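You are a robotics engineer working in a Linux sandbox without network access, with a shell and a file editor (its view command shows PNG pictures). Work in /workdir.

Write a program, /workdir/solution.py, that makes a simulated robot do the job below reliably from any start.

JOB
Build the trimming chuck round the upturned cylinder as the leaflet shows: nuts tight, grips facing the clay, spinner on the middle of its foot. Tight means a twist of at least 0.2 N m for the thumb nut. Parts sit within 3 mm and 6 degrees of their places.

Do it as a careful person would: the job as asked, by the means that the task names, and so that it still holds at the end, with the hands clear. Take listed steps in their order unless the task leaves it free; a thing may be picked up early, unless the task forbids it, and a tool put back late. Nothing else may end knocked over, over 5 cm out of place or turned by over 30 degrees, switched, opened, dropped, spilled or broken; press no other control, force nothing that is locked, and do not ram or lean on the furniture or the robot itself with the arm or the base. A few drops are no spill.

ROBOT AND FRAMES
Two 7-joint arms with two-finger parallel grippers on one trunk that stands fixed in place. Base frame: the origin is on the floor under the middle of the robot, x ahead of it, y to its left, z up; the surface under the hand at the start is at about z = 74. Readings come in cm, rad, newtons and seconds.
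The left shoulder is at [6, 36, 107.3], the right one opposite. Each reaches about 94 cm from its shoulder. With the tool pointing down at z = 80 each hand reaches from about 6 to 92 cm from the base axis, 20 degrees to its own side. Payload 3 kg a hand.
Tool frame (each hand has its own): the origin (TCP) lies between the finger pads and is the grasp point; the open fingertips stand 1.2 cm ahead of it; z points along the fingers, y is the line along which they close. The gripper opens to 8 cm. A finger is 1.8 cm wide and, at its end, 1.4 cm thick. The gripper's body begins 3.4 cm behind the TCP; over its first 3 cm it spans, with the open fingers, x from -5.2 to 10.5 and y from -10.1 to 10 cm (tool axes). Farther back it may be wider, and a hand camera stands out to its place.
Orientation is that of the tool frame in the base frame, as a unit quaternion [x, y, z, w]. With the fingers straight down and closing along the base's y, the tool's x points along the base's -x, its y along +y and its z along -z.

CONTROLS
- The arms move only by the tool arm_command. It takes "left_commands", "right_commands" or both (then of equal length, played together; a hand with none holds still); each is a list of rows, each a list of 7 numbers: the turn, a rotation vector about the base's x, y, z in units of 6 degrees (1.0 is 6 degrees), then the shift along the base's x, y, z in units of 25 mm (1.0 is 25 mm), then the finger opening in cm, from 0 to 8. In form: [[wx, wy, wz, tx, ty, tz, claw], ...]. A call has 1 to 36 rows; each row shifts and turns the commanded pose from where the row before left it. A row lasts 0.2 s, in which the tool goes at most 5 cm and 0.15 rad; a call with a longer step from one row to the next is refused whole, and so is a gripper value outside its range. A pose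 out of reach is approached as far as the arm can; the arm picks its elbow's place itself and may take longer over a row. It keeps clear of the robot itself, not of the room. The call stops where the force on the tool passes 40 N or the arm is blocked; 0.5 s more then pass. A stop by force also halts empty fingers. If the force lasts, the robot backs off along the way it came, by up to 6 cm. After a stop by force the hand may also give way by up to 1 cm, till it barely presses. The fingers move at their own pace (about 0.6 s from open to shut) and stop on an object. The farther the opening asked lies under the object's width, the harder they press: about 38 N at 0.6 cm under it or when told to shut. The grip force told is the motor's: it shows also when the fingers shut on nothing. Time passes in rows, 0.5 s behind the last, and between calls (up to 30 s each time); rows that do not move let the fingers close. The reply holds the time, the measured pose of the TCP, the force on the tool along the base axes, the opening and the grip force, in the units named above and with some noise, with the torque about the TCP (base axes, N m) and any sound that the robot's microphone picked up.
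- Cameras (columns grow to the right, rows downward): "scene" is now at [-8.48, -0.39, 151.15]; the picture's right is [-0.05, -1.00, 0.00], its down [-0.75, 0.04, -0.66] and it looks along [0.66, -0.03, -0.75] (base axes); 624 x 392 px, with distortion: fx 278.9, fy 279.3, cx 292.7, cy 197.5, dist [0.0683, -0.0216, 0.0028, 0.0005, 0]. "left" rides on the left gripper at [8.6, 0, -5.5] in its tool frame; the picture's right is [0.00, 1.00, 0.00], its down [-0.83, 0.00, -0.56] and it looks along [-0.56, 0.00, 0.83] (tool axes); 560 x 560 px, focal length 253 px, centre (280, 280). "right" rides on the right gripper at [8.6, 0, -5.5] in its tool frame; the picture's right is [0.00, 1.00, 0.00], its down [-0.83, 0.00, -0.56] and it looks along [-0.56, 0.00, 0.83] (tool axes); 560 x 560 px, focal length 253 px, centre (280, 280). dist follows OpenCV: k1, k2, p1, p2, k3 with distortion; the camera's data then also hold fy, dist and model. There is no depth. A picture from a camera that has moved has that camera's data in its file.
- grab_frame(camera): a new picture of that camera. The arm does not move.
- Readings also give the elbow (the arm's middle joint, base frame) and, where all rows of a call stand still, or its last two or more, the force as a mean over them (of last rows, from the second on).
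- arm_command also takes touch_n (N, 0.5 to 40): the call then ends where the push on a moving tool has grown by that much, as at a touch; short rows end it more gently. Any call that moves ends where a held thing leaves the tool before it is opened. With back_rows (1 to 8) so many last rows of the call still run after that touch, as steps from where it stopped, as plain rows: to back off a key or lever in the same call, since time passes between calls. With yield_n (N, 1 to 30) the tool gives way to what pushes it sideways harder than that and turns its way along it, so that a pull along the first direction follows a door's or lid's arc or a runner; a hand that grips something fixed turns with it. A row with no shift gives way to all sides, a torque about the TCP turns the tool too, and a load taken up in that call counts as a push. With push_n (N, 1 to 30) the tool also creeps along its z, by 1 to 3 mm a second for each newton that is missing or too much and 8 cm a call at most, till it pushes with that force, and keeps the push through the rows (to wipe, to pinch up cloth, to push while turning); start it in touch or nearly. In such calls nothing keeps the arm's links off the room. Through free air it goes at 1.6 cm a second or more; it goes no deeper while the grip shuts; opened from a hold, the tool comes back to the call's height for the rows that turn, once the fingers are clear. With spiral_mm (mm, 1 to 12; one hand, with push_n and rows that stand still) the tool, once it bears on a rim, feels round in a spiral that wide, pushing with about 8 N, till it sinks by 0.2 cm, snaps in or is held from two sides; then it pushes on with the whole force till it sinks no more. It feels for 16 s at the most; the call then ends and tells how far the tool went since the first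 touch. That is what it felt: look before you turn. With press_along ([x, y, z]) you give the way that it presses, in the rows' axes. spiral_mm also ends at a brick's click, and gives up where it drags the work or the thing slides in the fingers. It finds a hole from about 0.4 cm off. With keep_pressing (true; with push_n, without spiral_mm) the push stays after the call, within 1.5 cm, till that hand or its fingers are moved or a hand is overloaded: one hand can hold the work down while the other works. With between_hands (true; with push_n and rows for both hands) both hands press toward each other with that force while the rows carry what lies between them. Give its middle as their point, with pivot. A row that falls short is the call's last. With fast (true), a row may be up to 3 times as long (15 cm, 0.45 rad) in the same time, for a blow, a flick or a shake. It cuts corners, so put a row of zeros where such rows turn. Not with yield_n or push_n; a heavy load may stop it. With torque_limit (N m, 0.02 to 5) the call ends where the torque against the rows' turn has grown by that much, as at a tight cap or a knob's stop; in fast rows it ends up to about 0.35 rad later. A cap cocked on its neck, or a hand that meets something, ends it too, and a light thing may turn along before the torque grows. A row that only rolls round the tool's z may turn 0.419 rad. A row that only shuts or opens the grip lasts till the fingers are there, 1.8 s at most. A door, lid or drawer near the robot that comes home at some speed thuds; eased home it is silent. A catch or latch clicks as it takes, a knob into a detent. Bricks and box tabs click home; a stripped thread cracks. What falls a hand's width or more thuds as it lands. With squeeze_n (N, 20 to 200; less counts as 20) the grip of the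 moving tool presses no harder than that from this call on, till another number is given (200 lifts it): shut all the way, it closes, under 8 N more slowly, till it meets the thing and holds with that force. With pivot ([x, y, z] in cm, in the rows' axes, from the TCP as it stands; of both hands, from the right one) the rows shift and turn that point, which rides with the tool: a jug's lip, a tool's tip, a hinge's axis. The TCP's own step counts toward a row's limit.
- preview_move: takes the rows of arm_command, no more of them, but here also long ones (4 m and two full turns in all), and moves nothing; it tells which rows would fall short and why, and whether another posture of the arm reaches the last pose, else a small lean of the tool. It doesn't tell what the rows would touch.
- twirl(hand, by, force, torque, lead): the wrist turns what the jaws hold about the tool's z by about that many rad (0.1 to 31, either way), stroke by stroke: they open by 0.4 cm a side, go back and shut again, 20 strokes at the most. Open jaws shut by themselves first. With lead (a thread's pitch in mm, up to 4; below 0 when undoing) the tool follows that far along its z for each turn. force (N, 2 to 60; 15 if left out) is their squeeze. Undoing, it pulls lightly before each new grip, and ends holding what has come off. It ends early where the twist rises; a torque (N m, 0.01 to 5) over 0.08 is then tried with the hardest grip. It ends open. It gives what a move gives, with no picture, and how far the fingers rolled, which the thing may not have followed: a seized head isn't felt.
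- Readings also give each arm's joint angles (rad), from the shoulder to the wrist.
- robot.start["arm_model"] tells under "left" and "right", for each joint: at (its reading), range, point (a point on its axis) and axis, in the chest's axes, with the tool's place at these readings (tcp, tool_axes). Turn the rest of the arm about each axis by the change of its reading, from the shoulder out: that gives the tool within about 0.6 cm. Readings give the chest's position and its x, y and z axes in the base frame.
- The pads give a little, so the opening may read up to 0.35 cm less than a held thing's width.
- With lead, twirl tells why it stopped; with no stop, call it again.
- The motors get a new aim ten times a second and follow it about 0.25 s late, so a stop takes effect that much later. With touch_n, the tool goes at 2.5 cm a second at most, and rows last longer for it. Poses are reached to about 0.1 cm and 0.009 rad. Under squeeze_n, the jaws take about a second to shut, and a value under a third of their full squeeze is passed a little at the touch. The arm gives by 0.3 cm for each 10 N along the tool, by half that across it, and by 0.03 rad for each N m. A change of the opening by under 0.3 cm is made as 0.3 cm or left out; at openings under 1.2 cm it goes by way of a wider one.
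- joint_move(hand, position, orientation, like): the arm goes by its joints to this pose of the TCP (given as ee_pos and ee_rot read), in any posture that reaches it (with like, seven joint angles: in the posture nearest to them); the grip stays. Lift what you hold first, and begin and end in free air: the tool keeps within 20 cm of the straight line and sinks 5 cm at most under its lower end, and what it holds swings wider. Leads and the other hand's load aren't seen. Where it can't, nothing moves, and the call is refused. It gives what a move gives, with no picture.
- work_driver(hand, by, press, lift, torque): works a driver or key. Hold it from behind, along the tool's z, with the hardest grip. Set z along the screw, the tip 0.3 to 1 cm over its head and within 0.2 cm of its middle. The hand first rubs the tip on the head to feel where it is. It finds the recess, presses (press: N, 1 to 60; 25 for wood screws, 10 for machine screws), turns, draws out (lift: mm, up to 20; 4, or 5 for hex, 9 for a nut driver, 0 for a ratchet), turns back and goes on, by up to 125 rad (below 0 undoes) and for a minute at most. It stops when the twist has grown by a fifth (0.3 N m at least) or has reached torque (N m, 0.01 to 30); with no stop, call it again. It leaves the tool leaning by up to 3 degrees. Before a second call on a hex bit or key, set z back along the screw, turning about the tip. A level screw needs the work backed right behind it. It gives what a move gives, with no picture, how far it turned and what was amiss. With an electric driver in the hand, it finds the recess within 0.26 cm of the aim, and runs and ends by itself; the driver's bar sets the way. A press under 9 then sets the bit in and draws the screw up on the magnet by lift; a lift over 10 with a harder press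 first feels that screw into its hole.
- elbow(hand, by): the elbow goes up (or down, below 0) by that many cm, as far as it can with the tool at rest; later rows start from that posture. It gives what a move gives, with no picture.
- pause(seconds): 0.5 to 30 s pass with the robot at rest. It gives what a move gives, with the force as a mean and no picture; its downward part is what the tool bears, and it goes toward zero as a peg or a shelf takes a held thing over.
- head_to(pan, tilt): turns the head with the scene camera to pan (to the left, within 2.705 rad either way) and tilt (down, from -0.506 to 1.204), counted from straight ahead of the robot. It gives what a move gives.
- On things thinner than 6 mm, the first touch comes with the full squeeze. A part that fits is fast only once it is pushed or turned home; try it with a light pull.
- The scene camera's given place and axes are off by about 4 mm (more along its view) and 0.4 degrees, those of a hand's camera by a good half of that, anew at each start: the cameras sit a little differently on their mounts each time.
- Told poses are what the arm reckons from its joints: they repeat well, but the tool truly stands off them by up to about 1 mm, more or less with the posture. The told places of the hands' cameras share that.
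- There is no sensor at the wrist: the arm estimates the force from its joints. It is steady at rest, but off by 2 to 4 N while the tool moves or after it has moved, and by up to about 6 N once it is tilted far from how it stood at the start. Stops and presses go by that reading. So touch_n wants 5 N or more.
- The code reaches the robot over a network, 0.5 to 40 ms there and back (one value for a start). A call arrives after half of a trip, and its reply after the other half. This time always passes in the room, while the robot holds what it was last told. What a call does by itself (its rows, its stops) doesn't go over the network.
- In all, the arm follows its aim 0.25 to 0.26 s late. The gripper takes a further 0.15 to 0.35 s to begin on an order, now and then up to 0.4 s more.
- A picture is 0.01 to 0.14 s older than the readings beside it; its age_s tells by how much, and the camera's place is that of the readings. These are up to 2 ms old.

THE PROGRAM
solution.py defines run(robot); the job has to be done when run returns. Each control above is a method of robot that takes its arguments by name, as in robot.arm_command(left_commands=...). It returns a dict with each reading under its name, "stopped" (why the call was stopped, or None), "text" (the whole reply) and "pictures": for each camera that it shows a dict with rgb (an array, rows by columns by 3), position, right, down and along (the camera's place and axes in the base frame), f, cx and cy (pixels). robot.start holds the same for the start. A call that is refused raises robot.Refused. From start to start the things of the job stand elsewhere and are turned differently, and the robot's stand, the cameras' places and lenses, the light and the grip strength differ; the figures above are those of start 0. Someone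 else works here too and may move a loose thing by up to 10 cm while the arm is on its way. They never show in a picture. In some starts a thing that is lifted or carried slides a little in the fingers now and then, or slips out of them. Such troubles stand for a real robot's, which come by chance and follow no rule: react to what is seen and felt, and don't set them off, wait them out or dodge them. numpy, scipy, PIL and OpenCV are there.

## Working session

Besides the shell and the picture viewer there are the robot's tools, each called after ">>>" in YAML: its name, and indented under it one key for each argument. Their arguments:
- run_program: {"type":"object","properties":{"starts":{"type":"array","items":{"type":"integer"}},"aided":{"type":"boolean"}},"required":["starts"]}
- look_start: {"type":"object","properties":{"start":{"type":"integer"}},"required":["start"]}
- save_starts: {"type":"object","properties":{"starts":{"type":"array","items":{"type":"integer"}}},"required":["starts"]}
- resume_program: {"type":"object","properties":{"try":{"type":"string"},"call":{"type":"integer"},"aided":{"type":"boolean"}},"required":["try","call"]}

Start 0 reads:
t: 0.0
left_ee_pos: [58.88, 13.96, 101.62]
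left_ee_rot: [0.0, 1.0, 0.0, 0.001]
left_wrist_force: [0.0, 0.0, 0.0]
left_ft_torque: [0.0, 0.0, 0.0]
left_gripper_width: 8.0
left_finger_force: 0.0
left_joint angles: [0.314, 0.131, 0.084, 2.051, -0.014, 0.96, 0.405]
left_elbow: [17.41, 31.58, 137.63]
right_ee_pos: [54.79, -36.11, 98.42]
right_ee_rot: [0.0, 1.0, 0.0, 0.0]
right_wrist_force: [0.0, 0.0, 0.0]
right_ft_torque: [0.0, 0.0, 0.0]
right_gripper_width: 8.0
right_finger_force: 0.0
right_joint angles: [-0.01, -0.061, 0.007, 2.384, 0.0, 0.819, -0.003]
right_elbow: [12.27, -35.98, 139.29]
chest position: [0.01, 0.01, 107.3]
chest axes: [[1.0, 0.0004, 0.0], [-0.0004, 1.0, 0.0], [0.0, 0.0, 1.0]]
head pan, tilt: [-0.049, 0.845]
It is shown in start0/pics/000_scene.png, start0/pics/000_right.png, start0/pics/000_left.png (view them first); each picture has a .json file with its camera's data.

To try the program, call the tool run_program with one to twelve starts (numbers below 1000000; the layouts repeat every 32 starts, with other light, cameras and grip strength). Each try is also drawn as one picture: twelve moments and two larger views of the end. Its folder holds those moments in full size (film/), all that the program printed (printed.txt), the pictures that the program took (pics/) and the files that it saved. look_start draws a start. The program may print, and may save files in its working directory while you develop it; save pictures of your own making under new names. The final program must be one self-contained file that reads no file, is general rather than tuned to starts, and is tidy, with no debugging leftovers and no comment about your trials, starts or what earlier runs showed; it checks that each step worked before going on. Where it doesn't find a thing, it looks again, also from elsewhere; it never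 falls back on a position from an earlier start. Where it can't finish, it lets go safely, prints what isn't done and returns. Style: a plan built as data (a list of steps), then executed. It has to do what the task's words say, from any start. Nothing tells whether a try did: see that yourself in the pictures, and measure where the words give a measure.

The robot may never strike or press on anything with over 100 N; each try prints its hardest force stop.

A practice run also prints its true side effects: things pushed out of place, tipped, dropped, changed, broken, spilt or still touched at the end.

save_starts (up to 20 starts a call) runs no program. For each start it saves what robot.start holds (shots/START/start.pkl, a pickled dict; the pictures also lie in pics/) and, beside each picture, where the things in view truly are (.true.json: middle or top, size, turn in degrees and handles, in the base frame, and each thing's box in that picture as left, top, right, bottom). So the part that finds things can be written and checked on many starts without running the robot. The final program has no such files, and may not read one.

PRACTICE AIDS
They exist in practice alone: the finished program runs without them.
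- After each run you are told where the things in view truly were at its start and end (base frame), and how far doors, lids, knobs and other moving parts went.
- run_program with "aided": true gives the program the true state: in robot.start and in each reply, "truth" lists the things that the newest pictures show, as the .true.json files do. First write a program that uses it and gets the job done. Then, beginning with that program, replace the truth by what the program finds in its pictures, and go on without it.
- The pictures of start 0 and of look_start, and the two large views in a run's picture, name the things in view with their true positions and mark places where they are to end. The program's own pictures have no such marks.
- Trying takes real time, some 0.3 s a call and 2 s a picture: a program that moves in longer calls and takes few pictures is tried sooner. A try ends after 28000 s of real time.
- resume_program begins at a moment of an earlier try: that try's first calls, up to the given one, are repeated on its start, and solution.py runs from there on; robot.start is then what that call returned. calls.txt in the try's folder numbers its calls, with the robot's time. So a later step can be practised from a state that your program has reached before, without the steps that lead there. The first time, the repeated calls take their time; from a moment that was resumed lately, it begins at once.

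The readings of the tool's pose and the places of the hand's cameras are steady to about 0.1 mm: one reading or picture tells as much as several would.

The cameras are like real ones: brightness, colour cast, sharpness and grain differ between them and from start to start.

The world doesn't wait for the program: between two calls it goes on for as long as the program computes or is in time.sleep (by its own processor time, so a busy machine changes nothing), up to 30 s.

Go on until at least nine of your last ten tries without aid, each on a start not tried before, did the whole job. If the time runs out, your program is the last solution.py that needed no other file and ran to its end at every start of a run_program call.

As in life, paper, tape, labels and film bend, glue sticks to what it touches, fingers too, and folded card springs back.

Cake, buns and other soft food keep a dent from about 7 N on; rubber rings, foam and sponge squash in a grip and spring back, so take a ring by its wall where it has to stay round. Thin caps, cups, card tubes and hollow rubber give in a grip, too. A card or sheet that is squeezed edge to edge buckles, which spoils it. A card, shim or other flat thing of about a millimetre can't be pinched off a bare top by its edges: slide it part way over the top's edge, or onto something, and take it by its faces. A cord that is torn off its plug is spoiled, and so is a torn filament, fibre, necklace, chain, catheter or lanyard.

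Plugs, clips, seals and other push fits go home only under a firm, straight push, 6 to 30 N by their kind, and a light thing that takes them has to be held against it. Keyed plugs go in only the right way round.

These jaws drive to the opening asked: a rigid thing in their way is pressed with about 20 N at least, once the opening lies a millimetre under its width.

```bash
cd /workdir; ls -laR . | head -50; cat start0/pics/*.json; nproc; free -g; python3 -c "import numpy, scipy, cv2, PIL; print(numpy.__version__, scipy.__version__, cv2.__version__, PIL.__version__)"
```

```text
.:
total 16
drwxr-xr-x  4 agent agent 4096 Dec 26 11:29 .
drwxr-xr-x 22 root  root  4096 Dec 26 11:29 ..
drwxr-xr-x  2 agent agent 4096 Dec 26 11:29 pics
drwxr-xr-x  3 agent agent 4096 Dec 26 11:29 start0

./pics:
total 8
drwxr-xr-x 2 agent agent 4096 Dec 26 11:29 .
drwxr-xr-x 4 agent agent 4096 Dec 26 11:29 ..

./start0:
total 12
drwxr-xr-x 3 agent agent 4096 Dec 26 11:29 .
drwxr-xr-x 4 agent agent 4096 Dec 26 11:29 ..
drwxr-xr-x 2 agent agent 4096 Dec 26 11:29 pics

./start0/pics:
total 1160
drwxr-xr-x 2 agent agent   4096 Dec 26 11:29 .
drwxr-xr-x 3 agent agent   4096 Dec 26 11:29 ..
-rw-r--r-- 1 agent agent    191 Jan  1  1970 000_left.json
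-rw-r--r-- 1 agent agent 378733 Jan  1  1970 000_left.png
-rw-r--r-- 1 agent agent    192 Jan  1  1970 000_right.json
-rw-r--r-- 1 agent agent 418315 Jan  1  1970 000_right.png
-rw-r--r-- 1 agent agent    275 Jan  1  1970 000_scene.json
-rw-r--r-- 1 agent agent 361608 Jan  1  1970 000_scene.png
{"position": [50.31, 13.94, 107.05], "right": [-0.0004, 1.0, -0.0002], "down": [0.8261, 0.0006, 0.5635], "along": [0.5635, 0.0, -0.8261], "f": 252.8, "cx": 280.0, "cy": 280.0, "age_s": 0.024}{"position": [46.2, -36.17, 103.9], "right": [-0.0005, 1.0, 0.0005], "down": [0.8267, 0.0001, 0.5627], "along": [0.5627, 0.0006, -0.8267], "f": 252.8, "cx": 280.0, "cy": 280.0, "age_s": 0.031}{"position": [-8.48, -0.39, 151.15], "right": [-0.0487, -0.9988, 0.0], "down": [-0.7465, 0.0364, -0.6644], "along": [0.6636, -0.0324, -0.7474], "f": 278.9, "cx": 292.7, "cy": 197.5, "fy": 279.3, "dist": [0.0683, -0.0216, 0.0028, 0.0005, 0], "model": "radial", "age_s": 0.038}2
               total        used        free      shared  buff/cache   available
Mem:               3           0           3           0           0           3
Swap:              0           0           0
2.3.5 1.16.1 4.12.0 12.3.0
```

View /workdir/start0/pics/000_scene.png

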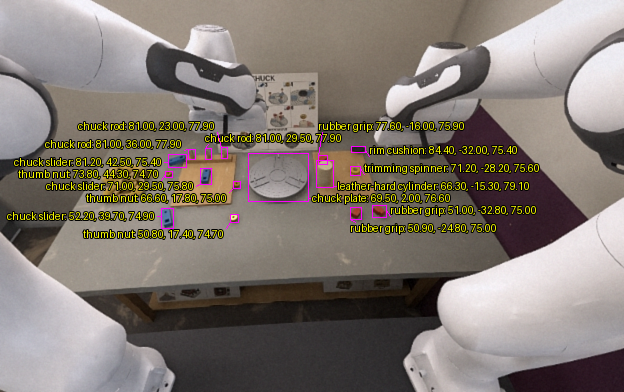

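View /workdir/start0/pics/000_right.png

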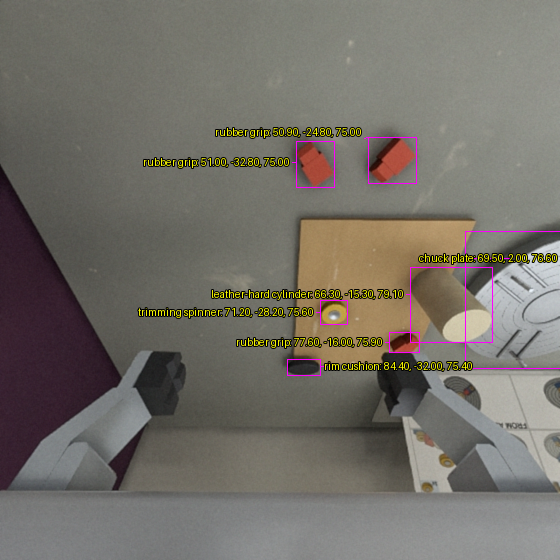

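View /workdir/start0/pics/000_left.png

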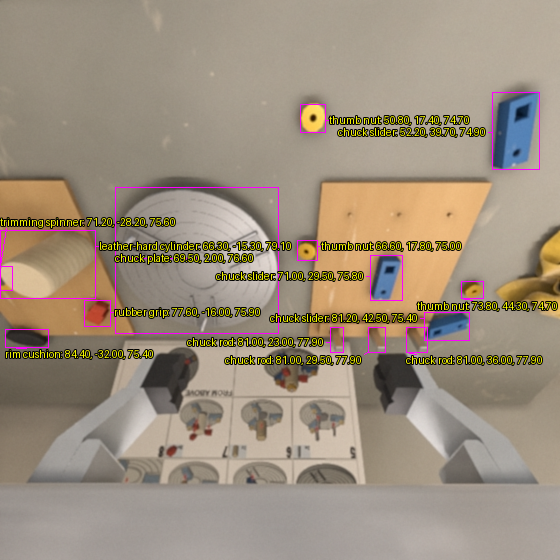

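>>> save_starts:
  starts: [0,1,2,3,4,5,6,7,8,9,10,11,12,13,14,15]

```text
shots/0: start.pkl, pics/000_scene.true.json, pics/000_right.true.json, pics/000_left.true.json
shots/1: start.pkl, pics/000_scene.true.json, pics/000_right.true.json, pics/000_left.true.json
shots/2: start.pkl, pics/000_scene.true.json, pics/000_right.true.json, pics/000_left.true.json
shots/3: start.pkl, pics/000_scene.true.json, pics/000_right.true.json, pics/000_left.true.json
shots/4: start.pkl, pics/000_scene.true.json, pics/000_right.true.json, pics/000_left.true.json
shots/5: start.pkl, pics/000_scene.true.json, pics/000_right.true.json, pics/000_left.true.json
shots/6: start.pkl, pics/000_scene.true.json, pics/000_right.true.json, pics/000_left.true.json
shots/7: start.pkl, pics/000_scene.true.json, pics/000_right.true.json, pics/000_left.true.json
shots/8: start.pkl, pics/000_scene.true.json, pics/000_right.true.json, pics/000_left.true.json
shots/9: start.pkl, pics/000_scene.true.json, pics/000_right.true.json, pics/000_left.true.json
shots/10: start.pkl, pics/000_scene.true.json, pics/000_right.true.json, pics/000_left.true.json
shots/11: start.pkl, pics/000_scene.true.json, pics/000_right.true.json, pics/000_left.true.json
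shots/12: start.pkl, pics/000_scene.true.json, pics/000_right.true.json, pics/000_left.true.json
shots/13: start.pkl, pics/000_scene.true.json, pics/000_right.true.json, pics/000_left.true.json
shots/14: start.pkl, pics/000_scene.true.json, pics/000_right.true.json, pics/000_left.true.json
shots/15: start.pkl, pics/000_scene.true.json, pics/000_right.true.json, pics/000_left.true.json
```

>>> look_start:
  start: 1

```text
t: 0.0
left_ee_pos: [67.88, 16.61, 101.38]
left_ee_rot: [-0.001, 1.0, 0.0, 0.0]
left_wrist_force: [0.0, 0.0, 0.0]
left_ft_torque: [0.0, 0.0, 0.0]
left_gripper_width: 8.0
left_finger_force: 0.0
left_joint angles: [0.243, 0.354, 0.07, 1.74, -0.028, 1.049, 0.323]
left_elbow: [23.99, 31.0, 134.12]
right_ee_pos: [55.69, -37.42, 99.96]
right_ee_rot: [0.0, 1.0, 0.0, 0.0]
right_wrist_force: [0.0, 0.0, 0.0]
right_ft_torque: [0.0, 0.0, 0.0]
right_gripper_width: 8.0
right_finger_force: 0.0
right_joint angles: [-0.038, -0.059, 0.009, 2.339, 0.0, 0.862, -0.03]
right_elbow: [12.29, -36.21, 139.3]
chest position: [-0.0, 0.0, 107.29]
chest axes: [[1.0, 0.0004, 0.0], [-0.0004, 1.0, 0.0], [0.0, 0.0, 1.0]]
head pan, tilt: [-0.079, 0.817]
pictures: runs/002_start1/pics/000_scene.png, runs/002_start1/pics/000_right.png, runs/002_start1/pics/000_left.png
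```

```bash
cd /workdir; ls shots/0 shots/0/pics; cat shots/0/pics/000_scene.true.json; echo; python3 -c "
import pickle
d=pickle.load(open('shots/0/start.pkl','rb'))
for k,v in d.items():
    if k=='pictures':
        for c,p in v.items(): print(c,{a:(b.shape if a=='rgb' else b) for a,b in p.items()})
    else: print(k,repr(v))
"
```

```text
shots/0:
pics
start.pkl

shots/0/pics:
000_left.json
000_left.png
000_left.true.json
000_right.json
000_right.png
000_right.true.json
000_scene.json
000_scene.png
000_scene.true.json
{"time_s": 0.0, "things": [{"name": "chuck plate", "centre": [69.5, 2.0, 76.6], "size": [23.0, 22.9, 5.2], "yaw": -93.0, "tilt": 0, "foot_top_z": [74.0, 79.2], "box": [248, 153, 308, 201]}, {"name": "chuck slider", "centre": [52.2, 39.7, 74.9], "size": [6.8, 2.6, 1.8], "yaw": 20.0, "tilt": 0, "foot_top_z": [74.0, 75.8], "box": [161, 208, 173, 228]}, {"name": "chuck rod", "centre": [81.0, 36.0, 77.9], "size": [1.2, 1.2, 6.0], "yaw": -90.0, "tilt": 0, "foot_top_z": [74.9, 80.9], "box": [188, 149, 195, 159]}, {"name": "rubber grip", "centre": [50.9, -24.8, 75.0], "size": [3.8, 2.4, 2.0], "yaw": 141.0, "tilt": 0, "foot_top_z": [74.0, 76.0], "box": [350, 207, 361, 219]}, {"name": "chuck slider", "centre": [71.0, 29.5, 75.8], "size": [6.8, 2.6, 1.8], "yaw": 0.0, "tilt": 0, "foot_top_z": [74.9, 76.7], "box": [200, 168, 211, 184]}, {"name": "chuck rod", "centre": [81.0, 29.5, 77.9], "size": [1.2, 1.2, 6.0], "yaw": -90.0, "tilt": 0, "foot_top_z": [74.9, 80.9], "box": [205, 148, 211, 159]}, {"name": "rubber grip", "centre": [77.6, -16.0, 75.9], "size": [3.8, 2.4, 2.0], "yaw": -37.0, "tilt": 0, "foot_top_z": [74.9, 76.9], "box": [318, 155, 327, 164]}, {"name": "chuck slider", "centre": [81.2, 42.5, 75.4], "size": [6.8, 2.6, 1.8], "yaw": 104.0, "tilt": 9, "foot_top_z":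 [74.0, 76.9], "box": [168, 154, 186, 167]}, {"name": "chuck rod", "centre": [81.0, 23.0, 77.9], "size": [1.2, 1.2, 6.0], "yaw": -90.0, "tilt": 0, "foot_top_z": [74.9, 80.9], "box": [221, 147, 227, 158]}, {"name": "rubber grip", "centre": [51.0, -32.8, 75.0], "size": [3.8, 2.4, 2.0], "yaw": 37.0, "tilt": 0, "foot_top_z": [74.0, 76.0], "box": [372, 205, 386, 217]}, {"name": "rim cushion", "centre": [84.4, -32.0, 75.4], "size": [5.8, 5.8, 1.0], "yaw": -67.0, "tilt": 19, "foot_top_z": [73.7, 77.1], "box": [351, 146, 365, 152]}, {"name": "leather-hard cylinder", "centre": [66.3, -15.3, 79.1], "size": [5.4, 5.4, 8.5], "yaw": -120.0, "tilt": 0, "foot_top_z": [74.9, 83.4], "box": [316, 160, 333, 187]}, {"name": "trimming spinner", "centre": [71.2, -28.2, 75.6], "size": [3.8, 3.8, 1.4], "yaw": -90.0, "tilt": 0, "foot_top_z": [74.9, 76.2], "box": [350, 166, 360, 175]}, {"name": "thumb nut", "centre": [50.8, 17.4, 74.7], "size": [2.5, 2.6, 1.5], "yaw": 109.0, "tilt": 0, "foot_top_z": [74.0, 75.5], "box": [230, 214, 238, 222]}, {"name": "thumb nut", "centre": [66.6, 17.8, 75.0], "size": [2.5, 2.6, 1.5], "yaw": 137.0, "tilt": 18, "foot_top_z": [73.7, 76.2], "box": [233, 181, 240, 188]}, {"name": "thumb nut", "centre": [73.8, 44.3, 74.7], "size": [2.5, 2.6, 1.5], "yaw": 75.0, "tilt": 0, "foot_top_z": [74.0, 75.5], "box": [165, 171, 172, 177]}]}
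stopped None
text 't: 0.0\nleft_ee_pos: [58.88, 13.96, 101.62]\nleft_ee_rot: [0.0, 1.0, 0.0, 0.001]\nleft_wrist_force: [0.0, 0.0, 0.0]\nleft_ft_torque: [0.0, 0.0, 0.0]\nleft_gripper_width: 8.0\nleft_finger_force: 0.0\nleft_joint angles: [0.314, 0.131, 0.084, 2.051, -0.014, 0.96, 0.405]\nleft_elbow: [17.41, 31.58, 137.63]\nright_ee_pos: [54.79, -36.11, 98.42]\nright_ee_rot: [0.0, 1.0, 0.0, 0.0]\nright_wrist_force: [0.0, 0.0, 0.0]\nright_ft_torque: [0.0, 0.0, 0.0]\nright_gripper_width: 8.0\nright_finger_force: 0.0\nright_joint angles: [-0.01, -0.061, 0.007, 2.384, 0.0, 0.819, -0.003]\nright_elbow: [12.27, -35.98, 139.29]\nchest position: [0.01, 0.01, 107.3]\nchest axes: [[1.0, 0.0004, 0.0], [-0.0004, 1.0, 0.0], [0.0, 0.0, 1.0]]\nhead pan, tilt: [-0.049, 0.845]'
t 0.0
left_ee_pos [58.88, 13.96, 101.62]
left_ee_rot [0.0, 1.0, 0.0, 0.001]
left_wrist_force [0.0, 0.0, 0.0]
left_ft_torque [0.0, 0.0, 0.0]
left_gripper_width 8.0
left_finger_force 0.0
left_joint angles [0.314, 0.131, 0.084, 2.051, -0.014, 0.96, 0.405]
left_elbow [17.41, 31.58, 137.63]
right_ee_pos [54.79, -36.11, 98.42]
right_ee_rot [0.0, 1.0, 0.0, 0.0]
right_wrist_force [0.0, 0.0, 0.0]
right_ft_torque [0.0, 0.0, 0.0]
right_gripper_width 8.0
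right_finger_force 0.0
right_joint angles [-0.01, -0.061, 0.007, 2.384, 0.0, 0.819, -0.003]
right_elbow [12.27, -35.98, 139.29]
chest position [0.01, 0.01, 107.3]
chest axes [[1.0, 0.0004, 0.0], [-0.0004, 1.0, 0.0], [0.0, 0.0, 1.0]]
head pan, tilt [-0.049, 0.845]
scene {'position': array([ -8.48,  -0.39, 151.15]), 'right': array([-0.0487, -0.9988,  0.    ]), 'down': array([-0.7465,  0.0364, -0.6644]), 'along': array([ 0.6636, -0.0324, -0.7474]), 'f': 278.9, 'cx': 292.7, 'cy': 197.5, 'fy': 279.3, 'dist': array([ 0.0683, -0.0216,  0.0028,  0.0005,  0.    ]), 'model': 'radial', 'age_s': 0.038, 'rgb': (392, 624, 3)}
right {'position': array([ 46.2 , -36.17, 103.9 ]), 'right': array([-5.e-04,  1.e+00,  5.e-04]), 'down': array([8.267e-01, 1.000e-04, 5.627e-01]), 'along': array([ 5.627e-01,  6.000e-04, -8.267e-01]), 'f': 252.8, 'cx': 280.0, 'cy': 280.0, 'age_s': 0.031, 'rgb': (560, 560, 3)}
left {'position': array([ 50.31,  13.94, 107.05]), 'right': array([-4.e-04,  1.e+00, -2.e-04]), 'down': array([8.261e-01, 6.000e-04, 5.635e-01]), 'along': array([ 0.5635,  0.    , -0.8261]), 'f': 252.8, 'cx': 280.0, 'cy': 280.0, 'age_s': 0.024, 'rgb': (560, 560, 3)}
arm_model {'left': {'at': [0.31416, 0.1309, 0.0836, 2.05076, -0.01326, 0.95941, 0.40509], 'range': [[-2.86234, 2.86234], [-1.72788, 1.72788], [-2.86234, 2.86234], [0.10472, 3.03687], [-2.86234, 2.86234], [-0.57596, 3.12414], [-3.64774, 2.07694]], 'point': [[6.0, 36.0, 0.0], [6.0, 36.0, 0.0], [9.92, 34.73, 31.33], [17.46, 31.55, 30.26], [50.78, 17.4, 15.01], [50.78, 17.4, 15.01], [58.88, 13.93, 4.32]], 'axis': [[0.0, 0.0, -1.0], [0.309, 0.951, 0.0], [-0.1241, 0.0403, -0.9915], [0.3867, 0.9221, -0.0109], [-0.7533, 0.3227, 0.5731], [0.3937, 0.9192, 0.0], [-0.0011, 0.0004, 1.0]], 'slides': [False, False, False, False, False, False, False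], 'tcp': [58.89, 13.93, -5.68], 'tool_axes': [[-1.0, -0.0004, -0.0011], [-0.0004, 1.0, -0.0005], [0.0011, -0.0004, -1.0]]}, 'right': {'at': [-0.01047, -0.06091, 0.00768, 2.38447, 0.0007, 0.81804, -0.00349], 'range': [[-2.86234, 2.86234], [-1.72788, 1.72788], [-2.86234, 2.86234], [0.10472, 3.03687], [-2.86234, 2.86234], [-0.57596, 3.12414], [-3.64774, 2.07694]], 'point': [[6.0, -36.0, 0.0], [6.0, -36.0, 0.0], [4.08, -35.98, 31.54], [12.31, -36.0, 32.04], [45.98, -36.1, 11.81], [45.98, -36.1, 11.81], [54.78, -36.13, 1.11]], 'axis': [[0.0, 0.0, 1.0], [0.0104, 0.9999, 0.0], [-0.0608, 0.0006, 0.9981], [0.0027, 1.0, -0.0005], [0.7298, -0.0023, -0.6837], [0.0032, 1.0, 0.0001], [0.0001, 0.0001, -1.0]], 'slides': [False, False, False, False, False, False, False], 'tcp': [54.78, -36.13, -8.89], 'tool_axes': [[-1.0, -0.0004, -0.0001], [-0.0004, 1.0, 0.0001], [0.0001, 0.0001, -1.0]]}}
```

View /workdir/runs/002_start1/pics/000_scene.png

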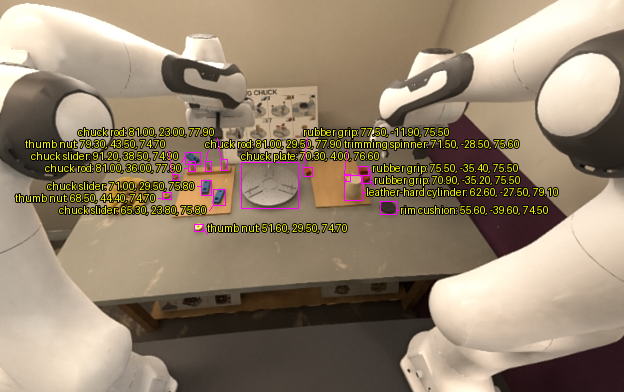

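View /workdir/runs/002_start1/pics/000_left.png

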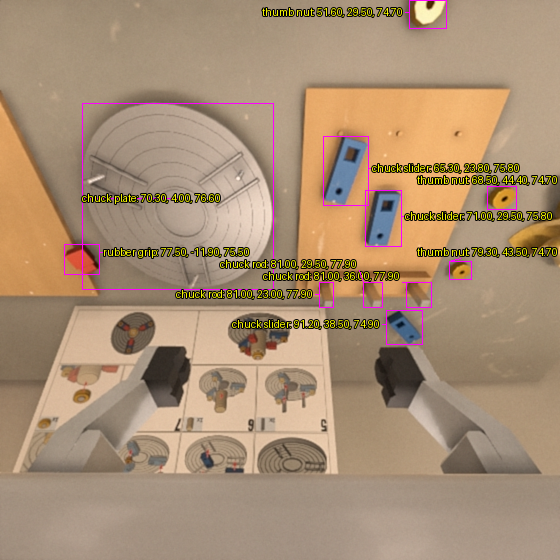

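```bash
cd /workdir; cat > tab.py <<'E'
import json,glob,sys,collections
D=collections.defaultdict(list)
for s in range(int(sys.argv[1]),int(sys.argv[2])):
    seen={}
    for c in ['scene','left','right']:
        for t in json.load(open(f'shots/{s}/pics/000_{c}.true.json'))['things']:
            seen[(t['name'],tuple(t['centre']))]=t
    for t in seen.values():
        D[t['name']].append((s,t['centre'],t['size'],t['yaw'],t['tilt'],t['foot_top_z'],{k:v for k,v in t.items() if k not in('name','centre','size','yaw','tilt','foot_top_z','box')}))
for n,L in D.items():
    print(n)
    for l in L: print('  ',*l)
E
python3 tab.py 0 16
```

```text
chuck plate
   0 [69.5, 2.0, 76.6] [23.0, 22.9, 5.2] -93.0 0 [74.0, 79.2] {}
   1 [70.3, 4.0, 76.6] [23.0, 22.9, 5.2] -88.0 0 [74.0, 79.2] {}
   2 [66.4, 9.0, 76.6] [23.0, 22.9, 5.2] -98.0 0 [74.0, 79.2] {}
   3 [68.1, 19.9, 76.6] [23.0, 22.9, 5.2] -86.0 0 [74.0, 79.2] {}
   4 [65.5, 13.0, 76.6] [23.0, 22.9, 5.2] -90.0 0 [74.0, 79.2] {}
   5 [65.3, 2.0, 76.6] [23.0, 22.9, 5.2] -85.0 0 [74.0, 79.2] {}
   6 [64.4, 16.5, 76.6] [23.0, 22.9, 5.2] -88.0 0 [74.0, 79.2] {}
   7 [72.3, 4.1, 76.6] [23.0, 22.9, 5.2] -94.0 0 [74.0, 79.2] {}
   8 [65.5, -7.0, 76.6] [23.0, 22.9, 5.2] -90.0 0 [74.0, 79.2] {}
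   9 [71.7, 17.7, 76.6] [23.0, 22.9, 5.2] -96.0 0 [74.0, 79.2] {}
   10 [65.8, -0.6, 76.6] [23.0, 22.9, 5.2] -89.0 0 [74.0, 79.2] {}
   11 [70.2, 20.5, 76.6] [23.0, 22.9, 5.2] -89.0 0 [74.0, 79.2] {}
   12 [67.9, 11.2, 76.6] [23.0, 22.9, 5.2] -94.0 0 [74.0, 79.2] {}
   13 [66.0, 13.4, 76.6] [23.0, 22.9, 5.2] -97.0 0 [74.0, 79.2] {}
   14 [70.5, 13.0, 76.6] [23.0, 22.9, 5.2] -90.0 0 [74.0, 79.2] {}
   15 [73.0, 1.3, 76.6] [23.0, 22.9, 5.2] -92.0 0 [74.0, 79.2] {}
chuck slider
   0 [52.2, 39.7, 74.9] [6.8, 2.6, 1.8] 20.0 0 [74.0, 75.8] {}
   0 [71.0, 29.5, 75.8] [6.8, 2.6, 1.8] 0.0 0 [74.9, 76.7] {}
   0 [81.2, 42.5, 75.4] [6.8, 2.6, 1.8] 104.0 9 [74.0, 76.9] {}
   1 [91.2, 38.5, 74.9] [6.8, 2.6, 1.8] 44.0 0 [74.0, 75.8] {}
   1 [71.0, 29.5, 75.8] [6.8, 2.6, 1.8] 0.0 0 [74.9, 76.7] {}
   1 [65.3, 23.8, 75.8] [6.8, 2.6, 1.8] -13.0 0 [74.9, 76.7] {}
   2 [89.8, 34.2, 74.9] [6.8, 2.6, 1.8] 29.0 0 [74.0, 75.8] {}
   2 [66.0, 34.5, 75.8] [6.8, 2.6, 1.8] 0.0 0 [74.9, 76.7] {}
   2 [65.8, 50.9, 74.9] [6.8, 2.6, 1.8] -179.0 0 [74.0, 75.8] {}
   3 [37.4, 51.7, 74.9] [6.8, 2.6, 1.8] -83.0 0 [74.0, 75.8] {}
   3 [66.0, 44.5, 75.8] [6.8, 2.6, 1.8] 0.0 0 [74.9, 76.7] {}
   3 [49.6, 41.9, 74.9] [6.8, 2.6, 1.8] 107.0 0 [74.0, 75.8] {}
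   4 [46.1, 47.4, 74.9] [6.8, 2.6, 1.8] 36.0 0 [74.0, 75.8] {}
   4 [66.0, 39.5, 75.8] [6.8, 2.6, 1.8] 0.0 0 [74.9, 76.7] {}
   4 [65.8, 46.0, 75.8] [6.8, 2.6, 1.8] -47.0 0 [74.9, 76.7] {}
   5 [54.9, 40.7, 75.7] [6.8, 2.6, 1.8] 99.0 13 [74.0, 77.3] {}
   5 [66.0, 29.5, 75.8] [6.8, 2.6, 1.8] 0.0 0 [74.9, 76.7] {}
   5 [76.5, 46.8, 74.9] [6.8, 2.6, 1.8] 83.0 0 [74.0, 75.8] {}
   6 [67.3, 50.6, 75.8] [6.8, 2.6, 1.8] 167.0 0 [74.9, 76.7] {}
   6 [66.0, 44.5, 75.8] [6.8, 2.6, 1.8] 0.0 0 [74.9, 76.7] {}
   6 [48.5, 35.4, 74.9] [6.8, 2.6, 1.8] -7.0 0 [74.0, 75.8] {}
   7 [53.2, 18.3, 74.9] [6.8, 2.6, 1.8] 25.0 0 [74.0, 75.8] {}
   7 [71.0, 29.5, 75.8] [6.8, 2.6, 1.8] 0.0 0 [74.9, 76.7] {}
   7 [72.1, 44.6, 74.9] [6.8, 2.6, 1.8] 148.0 0 [74.0, 75.8] {}
   8 [67.8, 31.9, 75.5] [6.8, 2.6, 1.8] -128.0 10 [74.0, 77.0] {}
   8 [66.0, 19.5, 75.8] [6.8, 2.6, 1.8] 0.0 0 [74.9, 76.7] {}
   8 [46.3, 18.7, 74.9] [6.8, 2.6, 1.8] 94.0 0 [74.0, 75.8] {}
   9 [46.8, 50.4, 74.9] [6.8, 2.6, 1.8] 6.0 0 [74.0, 75.8] {}
   9 [69.6, 44.1, 75.8] [6.8, 2.6, 1.8] -1.0 0 [74.9, 76.7] {}
   9 [85.4, 45.3, 75.4] [6.8, 2.6, 1.8] 148.0 9 [74.0, 76.9] {}
   10 [47.2, 9.0, 74.9] [6.8, 2.6, 1.8] 132.0 0 [74.0, 75.8] {}
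   10 [66.0, 24.5, 75.8] [6.8, 2.6, 1.8] 0.0 0 [74.9, 76.7] {}
   10 [64.4, 15.0, 75.8] [6.8, 2.6, 1.8] -14.0 0 [74.9, 76.7] {}
   11 [67.6, 57.1, 75.5] [6.8, 2.6, 1.8] 71.0 9 [74.0, 77.0] {}
   11 [71.0, 44.5, 75.8] [6.8, 2.6, 1.8] 0.0 0 [74.9, 76.7] {}
   11 [72.1, 36.3, 75.8] [6.8, 2.6, 1.8] 162.0 0 [74.9, 76.7] {}
   12 [84.8, 48.3, 74.9] [6.8, 2.6, 1.8] 89.0 0 [74.0, 75.8] {}
   12 [66.0, 39.5, 75.8] [6.8, 2.6, 1.8] 0.0 0 [74.9, 76.7] {}
   12 [76.3, 58.2, 74.9] [6.8, 2.6, 1.8] -167.0 0 [74.0, 75.8] {}
   13 [48.8, 44.8, 74.9] [6.8, 2.6, 1.8] -97.0 0 [74.0, 75.8] {}
   13 [66.0, 39.5, 75.8] [6.8, 2.6, 1.8] 0.0 0 [74.9, 76.7] {}
   13 [71.6, 54.7, 74.9] [6.8, 2.6, 1.8] -117.0 0 [74.0, 75.8] {}
   14 [74.6, 51.6, 75.4] [6.8, 2.6, 1.8] 134.0 9 [74.0, 76.9] {}
   14 [71.4, 38.7, 75.8] [6.8, 2.6, 1.8] 1.0 0 [74.9, 76.7] {}
   14 [54.6, 19.9, 74.9] [6.8, 2.6, 1.8] 112.0 0 [74.0, 75.8] {}
   15 [93.5, 39.5, 74.9] [6.8, 2.6, 1.8] -103.0 0 [74.0, 75.8] {}
   15 [71.0, 29.5, 75.8] [6.8, 2.6, 1.8] 0.0 0 [74.9, 76.7] {}
   15 [72.5, 45.1, 74.9] [6.8, 2.6, 1.8] 20.0 0 [74.0, 75.8] {}
chuck rod
   0 [81.0, 36.0, 77.9] [1.2, 1.2, 6.0] -90.0 0 [74.9, 80.9] {}
   0 [81.0, 29.5, 77.9] [1.2, 1.2, 6.0] -90.0 0 [74.9, 80.9] {}
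   0 [81.0, 23.0, 77.9] [1.2, 1.2, 6.0] -90.0 0 [74.9, 80.9] {}
   1 [81.0, 36.0, 77.9] [1.2, 1.2, 6.0] -90.0 0 [74.9, 80.9] {}
   1 [81.0, 29.5, 77.9] [1.2, 1.2, 6.0] -90.0 0 [74.9, 80.9] {}
   1 [81.0, 23.0, 77.9] [1.2, 1.2, 6.0] -90.0 0 [74.9, 80.9] {}
   2 [76.0, 41.0, 77.9] [1.2, 1.2, 6.0] -90.0 0 [74.9, 80.9] {}
   2 [76.0, 34.5, 77.9] [1.2, 1.2, 6.0] -90.0 0 [74.9, 80.9] {}
   2 [76.0, 28.0, 77.9] [1.2, 1.2, 6.0] -90.0 0 [74.9, 80.9] {}
   3 [76.0, 51.0, 77.9] [1.2, 1.2, 6.0] -90.0 0 [74.9, 80.9] {}
   3 [76.0, 44.5, 77.9] [1.2, 1.2, 6.0] -90.0 0 [74.9, 80.9] {}
   3 [76.0, 38.0, 77.9] [1.2, 1.2, 6.0] -90.0 0 [74.9, 80.9] {}
   4 [76.0, 46.0, 77.9] [1.2, 1.2, 6.0] -90.0 0 [74.9, 80.9] {}
   4 [76.0, 39.5, 77.9] [1.2, 1.2, 6.0] -90.0 0 [74.9, 80.9] {}
   4 [76.0, 33.0, 77.9] [1.2, 1.2, 6.0] -90.0 0 [74.9, 80.9] {}
   5 [76.0, 36.0, 77.9] [1.2, 1.2, 6.0] -90.0 0 [74.9, 80.9] {}
   5 [76.0, 29.5, 77.9] [1.2, 1.2, 6.0] -90.0 0 [74.9, 80.9] {}
   5 [76.0, 23.0, 77.9] [1.2, 1.2, 6.0] -90.0 0 [74.9, 80.9] {}
   6 [76.0, 51.0, 77.9] [1.2, 1.2, 6.0] -90.0 0 [74.9, 80.9] {}
   6 [76.0, 44.5, 77.9] [1.2, 1.2, 6.0] -90.0 0 [74.9, 80.9] {}
   6 [76.0, 38.0, 77.9] [1.2, 1.2, 6.0] -90.0 0 [74.9, 80.9] {}
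   7 [81.0, 36.0, 77.9] [1.2, 1.2, 6.0] -90.0 0 [74.9, 80.9] {}
   7 [81.0, 29.5, 77.9] [1.2, 1.2, 6.0] -90.0 0 [74.9, 80.9] {}
   7 [81.0, 23.0, 77.9] [1.2, 1.2, 6.0] -90.0 0 [74.9, 80.9] {}
   8 [76.0, 26.0, 77.9] [1.2, 1.2, 6.0] -90.0 0 [74.9, 80.9] {}
   8 [76.0, 19.5, 77.9] [1.2, 1.2, 6.0] -90.0 0 [74.9, 80.9] {}
   8 [76.0, 13.0, 77.9] [1.2, 1.2, 6.0] -90.0 0 [74.9, 80.9] {}
   9 [79.5, 37.4, 77.9] [1.2, 1.2, 6.0] -91.0 0 [74.9, 80.9] {}
   10 [76.0, 31.0, 77.9] [1.2, 1.2, 6.0] -90.0 0 [74.9, 80.9] {}
   10 [76.0, 24.5, 77.9] [1.2, 1.2, 6.0] -90.0 0 [74.9, 80.9] {}
   10 [76.0, 18.0, 77.9] [1.2, 1.2, 6.0] -90.0 0 [74.9, 80.9] {}
   11 [81.0, 51.0, 77.9] [1.2, 1.2, 6.0] -90.0 0 [74.9, 80.9] {}
   11 [81.0, 44.5, 77.9] [1.2, 1.2, 6.0] -90.0 0 [74.9, 80.9] {}
   11 [81.0, 38.0, 77.9] [1.2, 1.2, 6.0] -90.0 0 [74.9, 80.9] {}
   12 [76.0, 46.0, 77.9] [1.2, 1.2, 6.0] -90.0 0 [74.9, 80.9] {}
   12 [76.0, 39.5, 77.9] [1.2, 1.2, 6.0] -90.0 0 [74.9, 80.9] {}
   12 [76.0, 33.0, 77.9] [1.2, 1.2, 6.0] -90.0 0 [74.9, 80.9] {}
   13 [76.0, 46.0, 77.9] [1.2, 1.2, 6.0] -90.0 0 [74.9, 80.9] {}
   13 [76.0, 39.5, 77.9] [1.2, 1.2, 6.0] -90.0 0 [74.9, 80.9] {}
   13 [76.0, 33.0, 77.9] [1.2, 1.2, 6.0] -90.0 0 [74.9, 80.9] {}
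   14 [81.3, 45.3, 77.9] [1.2, 1.2, 6.0] -89.0 0 [74.9, 80.9] {}
   14 [81.4, 38.8, 77.9] [1.2, 1.2, 6.0] -89.0 0 [74.9, 80.9] {}
   14 [81.4, 32.3, 77.9] [1.2, 1.2, 6.0] -89.0 0 [74.9, 80.9] {}
   15 [81.0, 36.0, 77.9] [1.2, 1.2, 6.0] -90.0 0 [74.9, 80.9] {}
   15 [81.0, 29.5, 77.9] [1.2, 1.2, 6.0] -90.0 0 [74.9, 80.9] {}
   15 [81.0, 23.0, 77.9] [1.2, 1.2, 6.0] -90.0 0 [74.9, 80.9] {}
rubber grip
   0 [50.9, -24.8, 75.0] [3.8, 2.4, 2.0] 141.0 0 [74.0, 76.0] {}
   0 [77.6, -16.0, 75.9] [3.8, 2.4, 2.0] -37.0 0 [74.9, 76.9] {}
   0 [51.0, -32.8, 75.0] [3.8, 2.4, 2.0] 37.0 0 [74.0, 76.0] {}
   1 [70.9, -35.2, 75.5] [3.8, 2.4, 2.0] 125.0 19 [73.9, 77.2] {}
   1 [77.5, -11.9, 75.5] [3.8, 2.4, 2.0] -167.0 26 [73.9, 77.1] {}
   1 [75.5, -35.4, 75.5] [3.8, 2.4, 2.0] 90.0 19 [73.9, 77.0] {}
   2 [64.2, -15.4, 75.9] [3.8, 2.4, 2.0] 155.0 0 [74.9, 76.9] {}
   2 [55.3, -15.4, 75.9] [3.8, 2.4, 2.0] 132.0 0 [74.9, 76.9] {}
   2 [39.9, -12.0, 75.0] [3.8, 2.4, 2.0] 52.0 0 [74.0, 76.0] {}
   3 [65.3, -1.3, 75.9] [3.8, 2.4, 2.0] 91.0 0 [74.9, 76.9] {}
   3 [72.8, -18.6, 75.9] [3.8, 2.4, 2.0] -56.0 0 [74.9, 76.9] {}
   3 [47.9, -22.1, 75.0] [3.8, 2.4, 2.0] 102.0 0 [74.0, 76.0] {}
   4 [40.9, -21.0, 75.0] [3.8, 2.4, 2.0] -36.0 0 [74.0, 76.0] {}
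   4 [58.9, -2.0, 75.6] [3.8, 2.4, 2.0] -63.0 21 [73.9, 77.3] {}
   4 [66.4, -32.2, 75.0] [3.8, 2.4, 2.0] 136.0 0 [74.0, 76.0] {}
   5 [59.4, -31.4, 75.9] [3.8, 2.4, 2.0] -105.0 0 [74.9, 76.9] {}
   5 [58.2, -15.5, 75.9] [3.8, 2.4, 2.0] -75.0 0 [74.9, 76.9] {}
   5 [75.6, -32.7, 75.9] [3.8, 2.4, 2.0] -76.0 0 [74.9, 76.9] {}
   6 [47.9, -22.4, 75.0] [3.8, 2.4, 2.0] -8.0 0 [74.0, 76.0] {}
   6 [73.0, -25.9, 75.0] [3.8, 2.4, 2.0] -144.0 0 [74.0, 76.0] {}
   6 [80.6, -16.4, 75.6] [3.8, 2.4, 2.0] 139.0 20 [73.9, 77.2] {}
   7 [79.8, -33.3, 75.9] [3.8, 2.4, 2.0] -84.0 0 [74.9, 76.9] {}
   7 [72.9, -11.1, 75.0] [3.8, 2.4, 2.0] 2.0 0 [74.0, 76.0] {}
   7 [79.5, -10.8, 75.2] [3.8, 2.4, 2.0] -1.0 90 [74.0, 76.4] {}
   8 [70.5, -53.1, 75.0] [3.8, 2.4, 2.0] -173.0 0 [74.0, 76.0] {}
   8 [60.3, -36.1, 75.9] [3.8, 2.4, 2.0] -5.0 0 [74.9, 76.9] {}
   8 [55.0, -49.9, 75.0] [3.8, 2.4, 2.0] -126.0 0 [74.0, 76.0] {}
   9 [86.6, -14.8, 75.2] [3.8, 2.4, 2.0] 113.0 90 [74.0, 76.4] {}
   9 [77.7, -13.6, 75.9] [3.8, 2.4, 2.0] 112.0 0 [74.9, 76.9] {}
   9 [79.1, -2.5, 75.9] [3.8, 2.4, 2.0] -49.0 0 [74.9, 76.9] {}
   10 [60.3, -17.0, 75.6] [3.8, 2.4, 2.0] -66.0 22 [73.9, 77.3] {}
   10 [61.4, -46.7, 75.0] [3.8, 2.4, 2.0] -168.0 0 [74.0, 76.0] {}
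   10 [40.3, -25.2, 75.0] [3.8, 2.4, 2.0] 172.0 0 [74.0, 76.0] {}
   11 [78.2, 1.5, 75.9] [3.8, 2.4, 2.0] -146.0 0 [74.9, 76.9] {}
   11 [60.3, -15.3, 75.9] [3.8, 2.4, 2.0] 1.0 0 [74.9, 76.9] {}
   11 [52.3, -1.6, 75.0] [3.8, 2.4, 2.0] 103.0 0 [74.0, 76.0] {}
   12 [52.1, 14.6, 75.0] [3.8, 2.4, 2.0] -91.0 0 [74.0, 76.0] {}
   12 [62.1, -14.1, 75.9] [3.8, 2.4, 2.0] -92.0 0 [74.9, 76.9] {}
   12 [65.9, -6.4, 75.9] [3.8, 2.4, 2.0] -43.0 0 [74.9, 76.9] {}
   13 [88.6, -12.6, 75.0] [3.8, 2.4, 2.0] 105.0 0 [74.0, 76.0] {}
   13 [58.1, -21.5, 75.9] [3.8, 2.4, 2.0] -123.0 0 [74.9, 76.9] {}
   13 [71.5, -31.5, 75.0] [3.8, 2.4, 2.0] 121.0 0 [74.0, 76.0] {}
   14 [64.7, -1.8, 75.7] [3.8, 2.4, 2.0] -144.0 28 [73.8, 77.6] {}
   14 [61.9, -15.5, 75.9] [3.8, 2.4, 2.0] -84.0 0 [74.9, 76.9] {}
   14 [80.0, -29.1, 75.0] [3.8, 2.4, 2.0] -22.0 0 [74.0, 76.0] {}
   15 [53.2, -34.5, 75.0] [3.8, 2.4, 2.0] -149.0 0 [74.0, 76.0] {}
   15 [89.3, -23.6, 75.0] [3.8, 2.4, 2.0] 147.0 0 [74.0, 76.0] {}
   15 [77.1, -25.6, 75.9] [3.8, 2.4, 2.0] 41.0 0 [74.9, 76.9] {}
rim cushion
   0 [84.4, -32.0, 75.4] [5.8, 5.8, 1.0] -67.0 19 [73.7, 77.1] {}
   1 [55.6, -39.6, 74.5] [5.8, 5.8, 1.0] -23.0 0 [74.0, 75.0] {}
   2 [82.0, -31.2, 74.5] [5.8, 5.8, 1.0] -10.0 0 [74.0, 75.0] {}
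   3 [71.5, 1.6, 75.4] [5.8, 5.8, 1.0] -88.0 0 [74.9, 75.9] {}
   4 [56.9, -13.2, 75.4] [5.8, 5.8, 1.0] -88.0 0 [74.9, 75.9] {}
   5 [46.8, -18.5, 74.5] [5.8, 5.8, 1.0] -91.0 0 [74.0, 75.0] {}
   6 [41.8, -5.8, 74.5] [5.8, 5.8, 1.0] 36.0 0 [74.0, 75.0] {}
   7 [64.5, -16.5, 75.4] [5.8, 5.8, 1.0] 158.0 0 [74.9, 75.9] {}
   8 [78.7, -39.4, 75.4] [5.8, 5.8, 1.0] -23.0 0 [74.9, 75.9] {}
   9 [57.5, -19.5, 75.3] [5.8, 5.8, 1.0] -133.0 17 [73.6, 76.9] {}
   10 [57.2, -39.6, 75.2] [5.8, 5.8, 1.0] -99.0 16 [73.9, 76.6] {}
   11 [81.7, -8.3, 75.4] [5.8, 5.8, 1.0] -161.0 0 [74.9, 75.9] {}
   12 [62.6, -26.3, 75.0] [5.8, 5.8, 1.0] -81.0 10 [73.9, 76.1] {}
   13 [70.2, -6.4, 75.4] [5.8, 5.8, 1.0] -52.0 0 [74.9, 75.9] {}
   14 [55.5, -15.5, 75.1] [5.8, 5.8, 1.0] -171.0 14 [73.8, 76.4] {}
   15 [45.5, -25.0, 74.5] [5.8, 5.8, 1.0] -70.0 0 [74.0, 75.0] {}
leather-hard cylinder
   0 [66.3, -15.3, 79.1] [5.4, 5.4, 8.5] -120.0 0 [74.9, 83.4] {}
   1 [62.6, -27.5, 79.1] [5.4, 5.4, 8.5] 84.0 0 [74.9, 83.4] {}
   2 [76.6, -17.9, 79.1] [5.4, 5.4, 8.5] -101.0 0 [74.9, 83.4] {}
   3 [74.8, -11.9, 79.1] [5.4, 5.4, 8.5] 91.0 0 [74.9, 83.4] {}
   4 [86.7, -18.2, 76.7] [5.4, 5.4, 8.5] 92.0 90 [73.6, 79.7] {}
   5 [70.8, -17.1, 79.1] [5.4, 5.4, 8.5] 142.0 0 [74.9, 83.4] {}
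   6 [64.8, -3.6, 79.1] [5.4, 5.4, 8.5] -163.0 0 [74.9, 83.4] {}
   7 [53.2, -35.4, 78.2] [5.4, 5.4, 8.5] -148.0 0 [74.0, 82.5] {}
   8 [76.2, -23.2, 79.1] [5.4, 5.4, 8.5] 73.0 0 [74.9, 83.4] {}
   9 [54.7, -5.5, 78.7] [5.4, 5.4, 8.5] -27.0 11 [73.8, 83.6] {}
   10 [78.6, -32.5, 79.1] [5.4, 5.4, 8.5] 155.0 0 [74.9, 83.4] {}
   11 [80.3, -17.4, 79.1] [5.4, 5.4, 8.5] -91.0 0 [74.9, 83.4] {}
   12 [74.5, -30.5, 76.7] [5.4, 5.4, 8.5] -176.0 90 [73.9, 79.5] {}
   13 [39.6, -10.2, 78.2] [5.4, 5.4, 8.5] -75.0 0 [74.0, 82.5] {}
   14 [82.8, -19.6, 79.1] [5.4, 5.4, 8.5] -89.0 0 [74.9, 83.4] {}
   15 [76.6, -41.3, 76.7] [5.4, 5.4, 8.5] -175.0 90 [73.5, 79.9] {}
trimming spinner
   0 [71.2, -28.2, 75.6] [3.8, 3.8, 1.4] -90.0 0 [74.9, 76.2] {}
   1 [71.5, -28.5, 75.6] [3.8, 3.8, 1.4] -90.0 0 [74.9, 76.2] {}
   2 [65.4, -23.3, 75.6] [3.8, 3.8, 1.4] -86.0 0 [74.9, 76.2] {}
   3 [66.5, -13.5, 75.6] [3.8, 3.8, 1.4] -90.0 0 [74.9, 76.2] {}
   4 [66.5, -18.5, 75.6] [3.8, 3.8, 1.4] -90.0 0 [74.9, 76.2] {}
   5 [66.5, -28.5, 75.6] [3.8, 3.8, 1.4] -90.0 0 [74.9, 76.2] {}
   6 [66.5, -13.5, 75.6] [3.8, 3.8, 1.4] -90.0 0 [74.9, 76.2] {}
   7 [71.5, -28.5, 75.6] [3.8, 3.8, 1.4] -90.0 0 [74.9, 76.2] {}
   8 [66.5, -38.5, 75.6] [3.8, 3.8, 1.4] -90.0 0 [74.9, 76.2] {}
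   9 [71.5, -13.5, 75.6] [3.8, 3.8, 1.4] -90.0 0 [74.9, 76.2] {}
   10 [66.5, -33.5, 75.6] [3.8, 3.8, 1.4] -90.0 0 [74.9, 76.2] {}
   11 [71.5, -13.5, 75.6] [3.8, 3.8, 1.4] -90.0 0 [74.9, 76.2] {}
   12 [66.5, -18.5, 75.6] [3.8, 3.8, 1.4] -90.0 0 [74.9, 76.2] {}
   13 [66.5, -18.5, 75.6] [3.8, 3.8, 1.4] -90.0 0 [74.9, 76.2] {}
   14 [70.5, -18.5, 75.6] [3.8, 3.8, 1.4] -94.0 0 [74.9, 76.2] {}
   15 [71.5, -28.5, 75.6] [3.8, 3.8, 1.4] -90.0 0 [74.9, 76.2] {}
thumb nut
   0 [50.8, 17.4, 74.7] [2.5, 2.6, 1.5] 109.0 0 [74.0, 75.5] {}
   0 [66.6, 17.8, 75.0] [2.5, 2.6, 1.5] 137.0 18 [73.7, 76.2] {}
   0 [73.8, 44.3, 74.7] [2.5, 2.6, 1.5] 75.0 0 [74.0, 75.5] {}
   1 [68.5, 44.4, 74.7] [2.5, 2.6, 1.5] -175.0 0 [74.0, 75.5] {}
   1 [79.3, 43.5, 74.7] [2.5, 2.6, 1.5] -75.0 0 [74.0, 75.5] {}
   1 [51.6, 29.5, 74.7] [2.5, 2.6, 1.5] -136.0 0 [74.0, 75.5] {}
   2 [73.1, 46.5, 75.2] [2.5, 2.6, 1.5] 174.0 90 [73.5, 77.0] {}
   2 [49.6, 34.0, 74.7] [2.5, 2.6, 1.5] 56.0 0 [74.0, 75.5] {}
   2 [69.3, 29.7, 75.6] [2.5, 2.6, 1.5] 40.0 0 [74.9, 76.4] {}
   3 [72.4, 42.5, 75.6] [2.5, 2.6, 1.5] -114.0 0 [74.9, 76.4] {}
   3 [47.1, 26.8, 74.7] [2.5, 2.6, 1.5] -120.0 0 [74.0, 75.5] {}
   3 [68.3, 61.2, 74.7] [2.5, 2.6, 1.5] -144.0 0 [74.0, 75.5] {}
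   4 [88.5, 45.1, 74.7] [2.5, 2.6, 1.5] -18.0 0 [74.0, 75.5] {}
   4 [44.3, 40.5, 74.7] [2.5, 2.6, 1.5] -177.0 0 [74.0, 75.5] {}
   4 [61.8, 57.3, 74.7] [2.5, 2.6, 1.5] -168.0 0 [74.0, 75.5] {}
   5 [68.8, 41.5, 75.2] [2.5, 2.6, 1.5] -91.0 90 [74.0, 76.5] {}
   5 [44.9, 30.6, 74.7] [2.5, 2.6, 1.5] 148.0 0 [74.0, 75.5] {}
   5 [85.9, 37.2, 74.7] [2.5, 2.6, 1.5] 108.0 0 [74.0, 75.5] {}
   6 [67.2, 31.6, 74.7] [2.5, 2.6, 1.5] -101.0 0 [74.0, 75.5] {}
   6 [74.5, 60.0, 74.7] [2.5, 2.6, 1.5] 25.0 0 [74.0, 75.5] {}
   6 [45.9, 30.7, 74.7] [2.5, 2.6, 1.5] 75.0 0 [74.0, 75.5] {}
   7 [64.0, 21.7, 75.6] [2.5, 2.6, 1.5] -109.0 0 [74.9, 76.4] {}
   7 [92.6, 42.3, 74.7] [2.5, 2.6, 1.5] 99.0 0 [74.0, 75.5] {}
   7 [54.8, 43.2, 74.7] [2.5, 2.6, 1.5] 68.0 0 [74.0, 75.5] {}
   8 [63.3, 7.2, 74.7] [2.5, 2.6, 1.5] -179.0 0 [74.0, 75.5] {}
   8 [45.5, 34.4, 74.7] [2.5, 2.6, 1.5] 80.0 0 [74.0, 75.5] {}
   8 [81.9, 35.2, 74.7] [2.5, 2.6, 1.5] -4.0 0 [74.0, 75.5] {}
   9 [75.3, 58.8, 74.7] [2.5, 2.6, 1.5] -10.0 0 [74.0, 75.5] {}
   9 [51.4, 42.7, 74.7] [2.5, 2.6, 1.5] -159.0 0 [74.0, 75.5] {}
   9 [59.2, 46.6, 75.6] [2.5, 2.6, 1.5] 145.0 0 [74.9, 76.4] {}
   10 [64.9, 33.5, 75.6] [2.5, 2.6, 1.5] 24.0 0 [74.9, 76.4] {}
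   10 [61.2, 43.0, 74.7] [2.5, 2.6, 1.5] -8.0 0 [74.0, 75.5] {}
   10 [71.4, 41.0, 74.7] [2.5, 2.6, 1.5] -31.0 0 [74.0, 75.5] {}
   11 [51.5, 30.6, 74.7] [2.5, 2.6, 1.5] 83.0 0 [74.0, 75.5] {}
   11 [62.8, 47.3, 75.6] [2.5, 2.6, 1.5] 5.0 0 [74.9, 76.4] {}
   11 [50.6, 57.3, 74.7] [2.5, 2.6, 1.5] 170.0 0 [74.0, 75.5] {}
   12 [59.2, 26.9, 74.7] [2.5, 2.6, 1.5] 32.0 0 [74.0, 75.5] {}
   12 [70.0, 31.1, 75.6] [2.5, 2.6, 1.5] 82.0 0 [74.9, 76.4] {}
   12 [60.7, 55.7, 74.7] [2.5, 2.6, 1.5] 47.0 0 [74.0, 75.5] {}
   13 [58.9, 37.7, 75.6] [2.5, 2.6, 1.5] -28.0 0 [74.9, 76.4] {}
   13 [61.3, 55.7, 74.7] [2.5, 2.6, 1.5] -136.0 0 [74.0, 75.5] {}
   13 [52.9, 29.7, 75.6] [2.5, 2.6, 1.5] -161.0 0 [74.9, 76.4] {}
   14 [54.1, 49.2, 74.7] [2.5, 2.6, 1.5] 1.0 0 [74.0, 75.5] {}
   14 [93.8, 40.1, 74.7] [2.5, 2.6, 1.5] 127.0 0 [74.0, 75.5] {}
   14 [58.9, 43.1, 75.6] [2.5, 2.6, 1.5] -128.0 0 [74.9, 76.4] {}
   15 [51.5, 30.9, 74.7] [2.5, 2.6, 1.5] -97.0 0 [74.0, 75.5] {}
   15 [58.1, 48.4, 74.7] [2.5, 2.6, 1.5] 10.0 0 [74.0, 75.5] {}
   15 [67.5, 38.4, 75.6] [2.5, 2.6, 1.5] 91.0 0 [74.9, 76.4] {}
trimming board
   9 [71.0, -8.5, 74.4] [21.0, 27.0, 0.9] -90.0 0 [74.0, 74.9] {}
slider board
   9 [69.6, 44.1, 75.3] [21.0, 27.0, 2.7] -91.0 0 [74.0, 76.7] {}
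```

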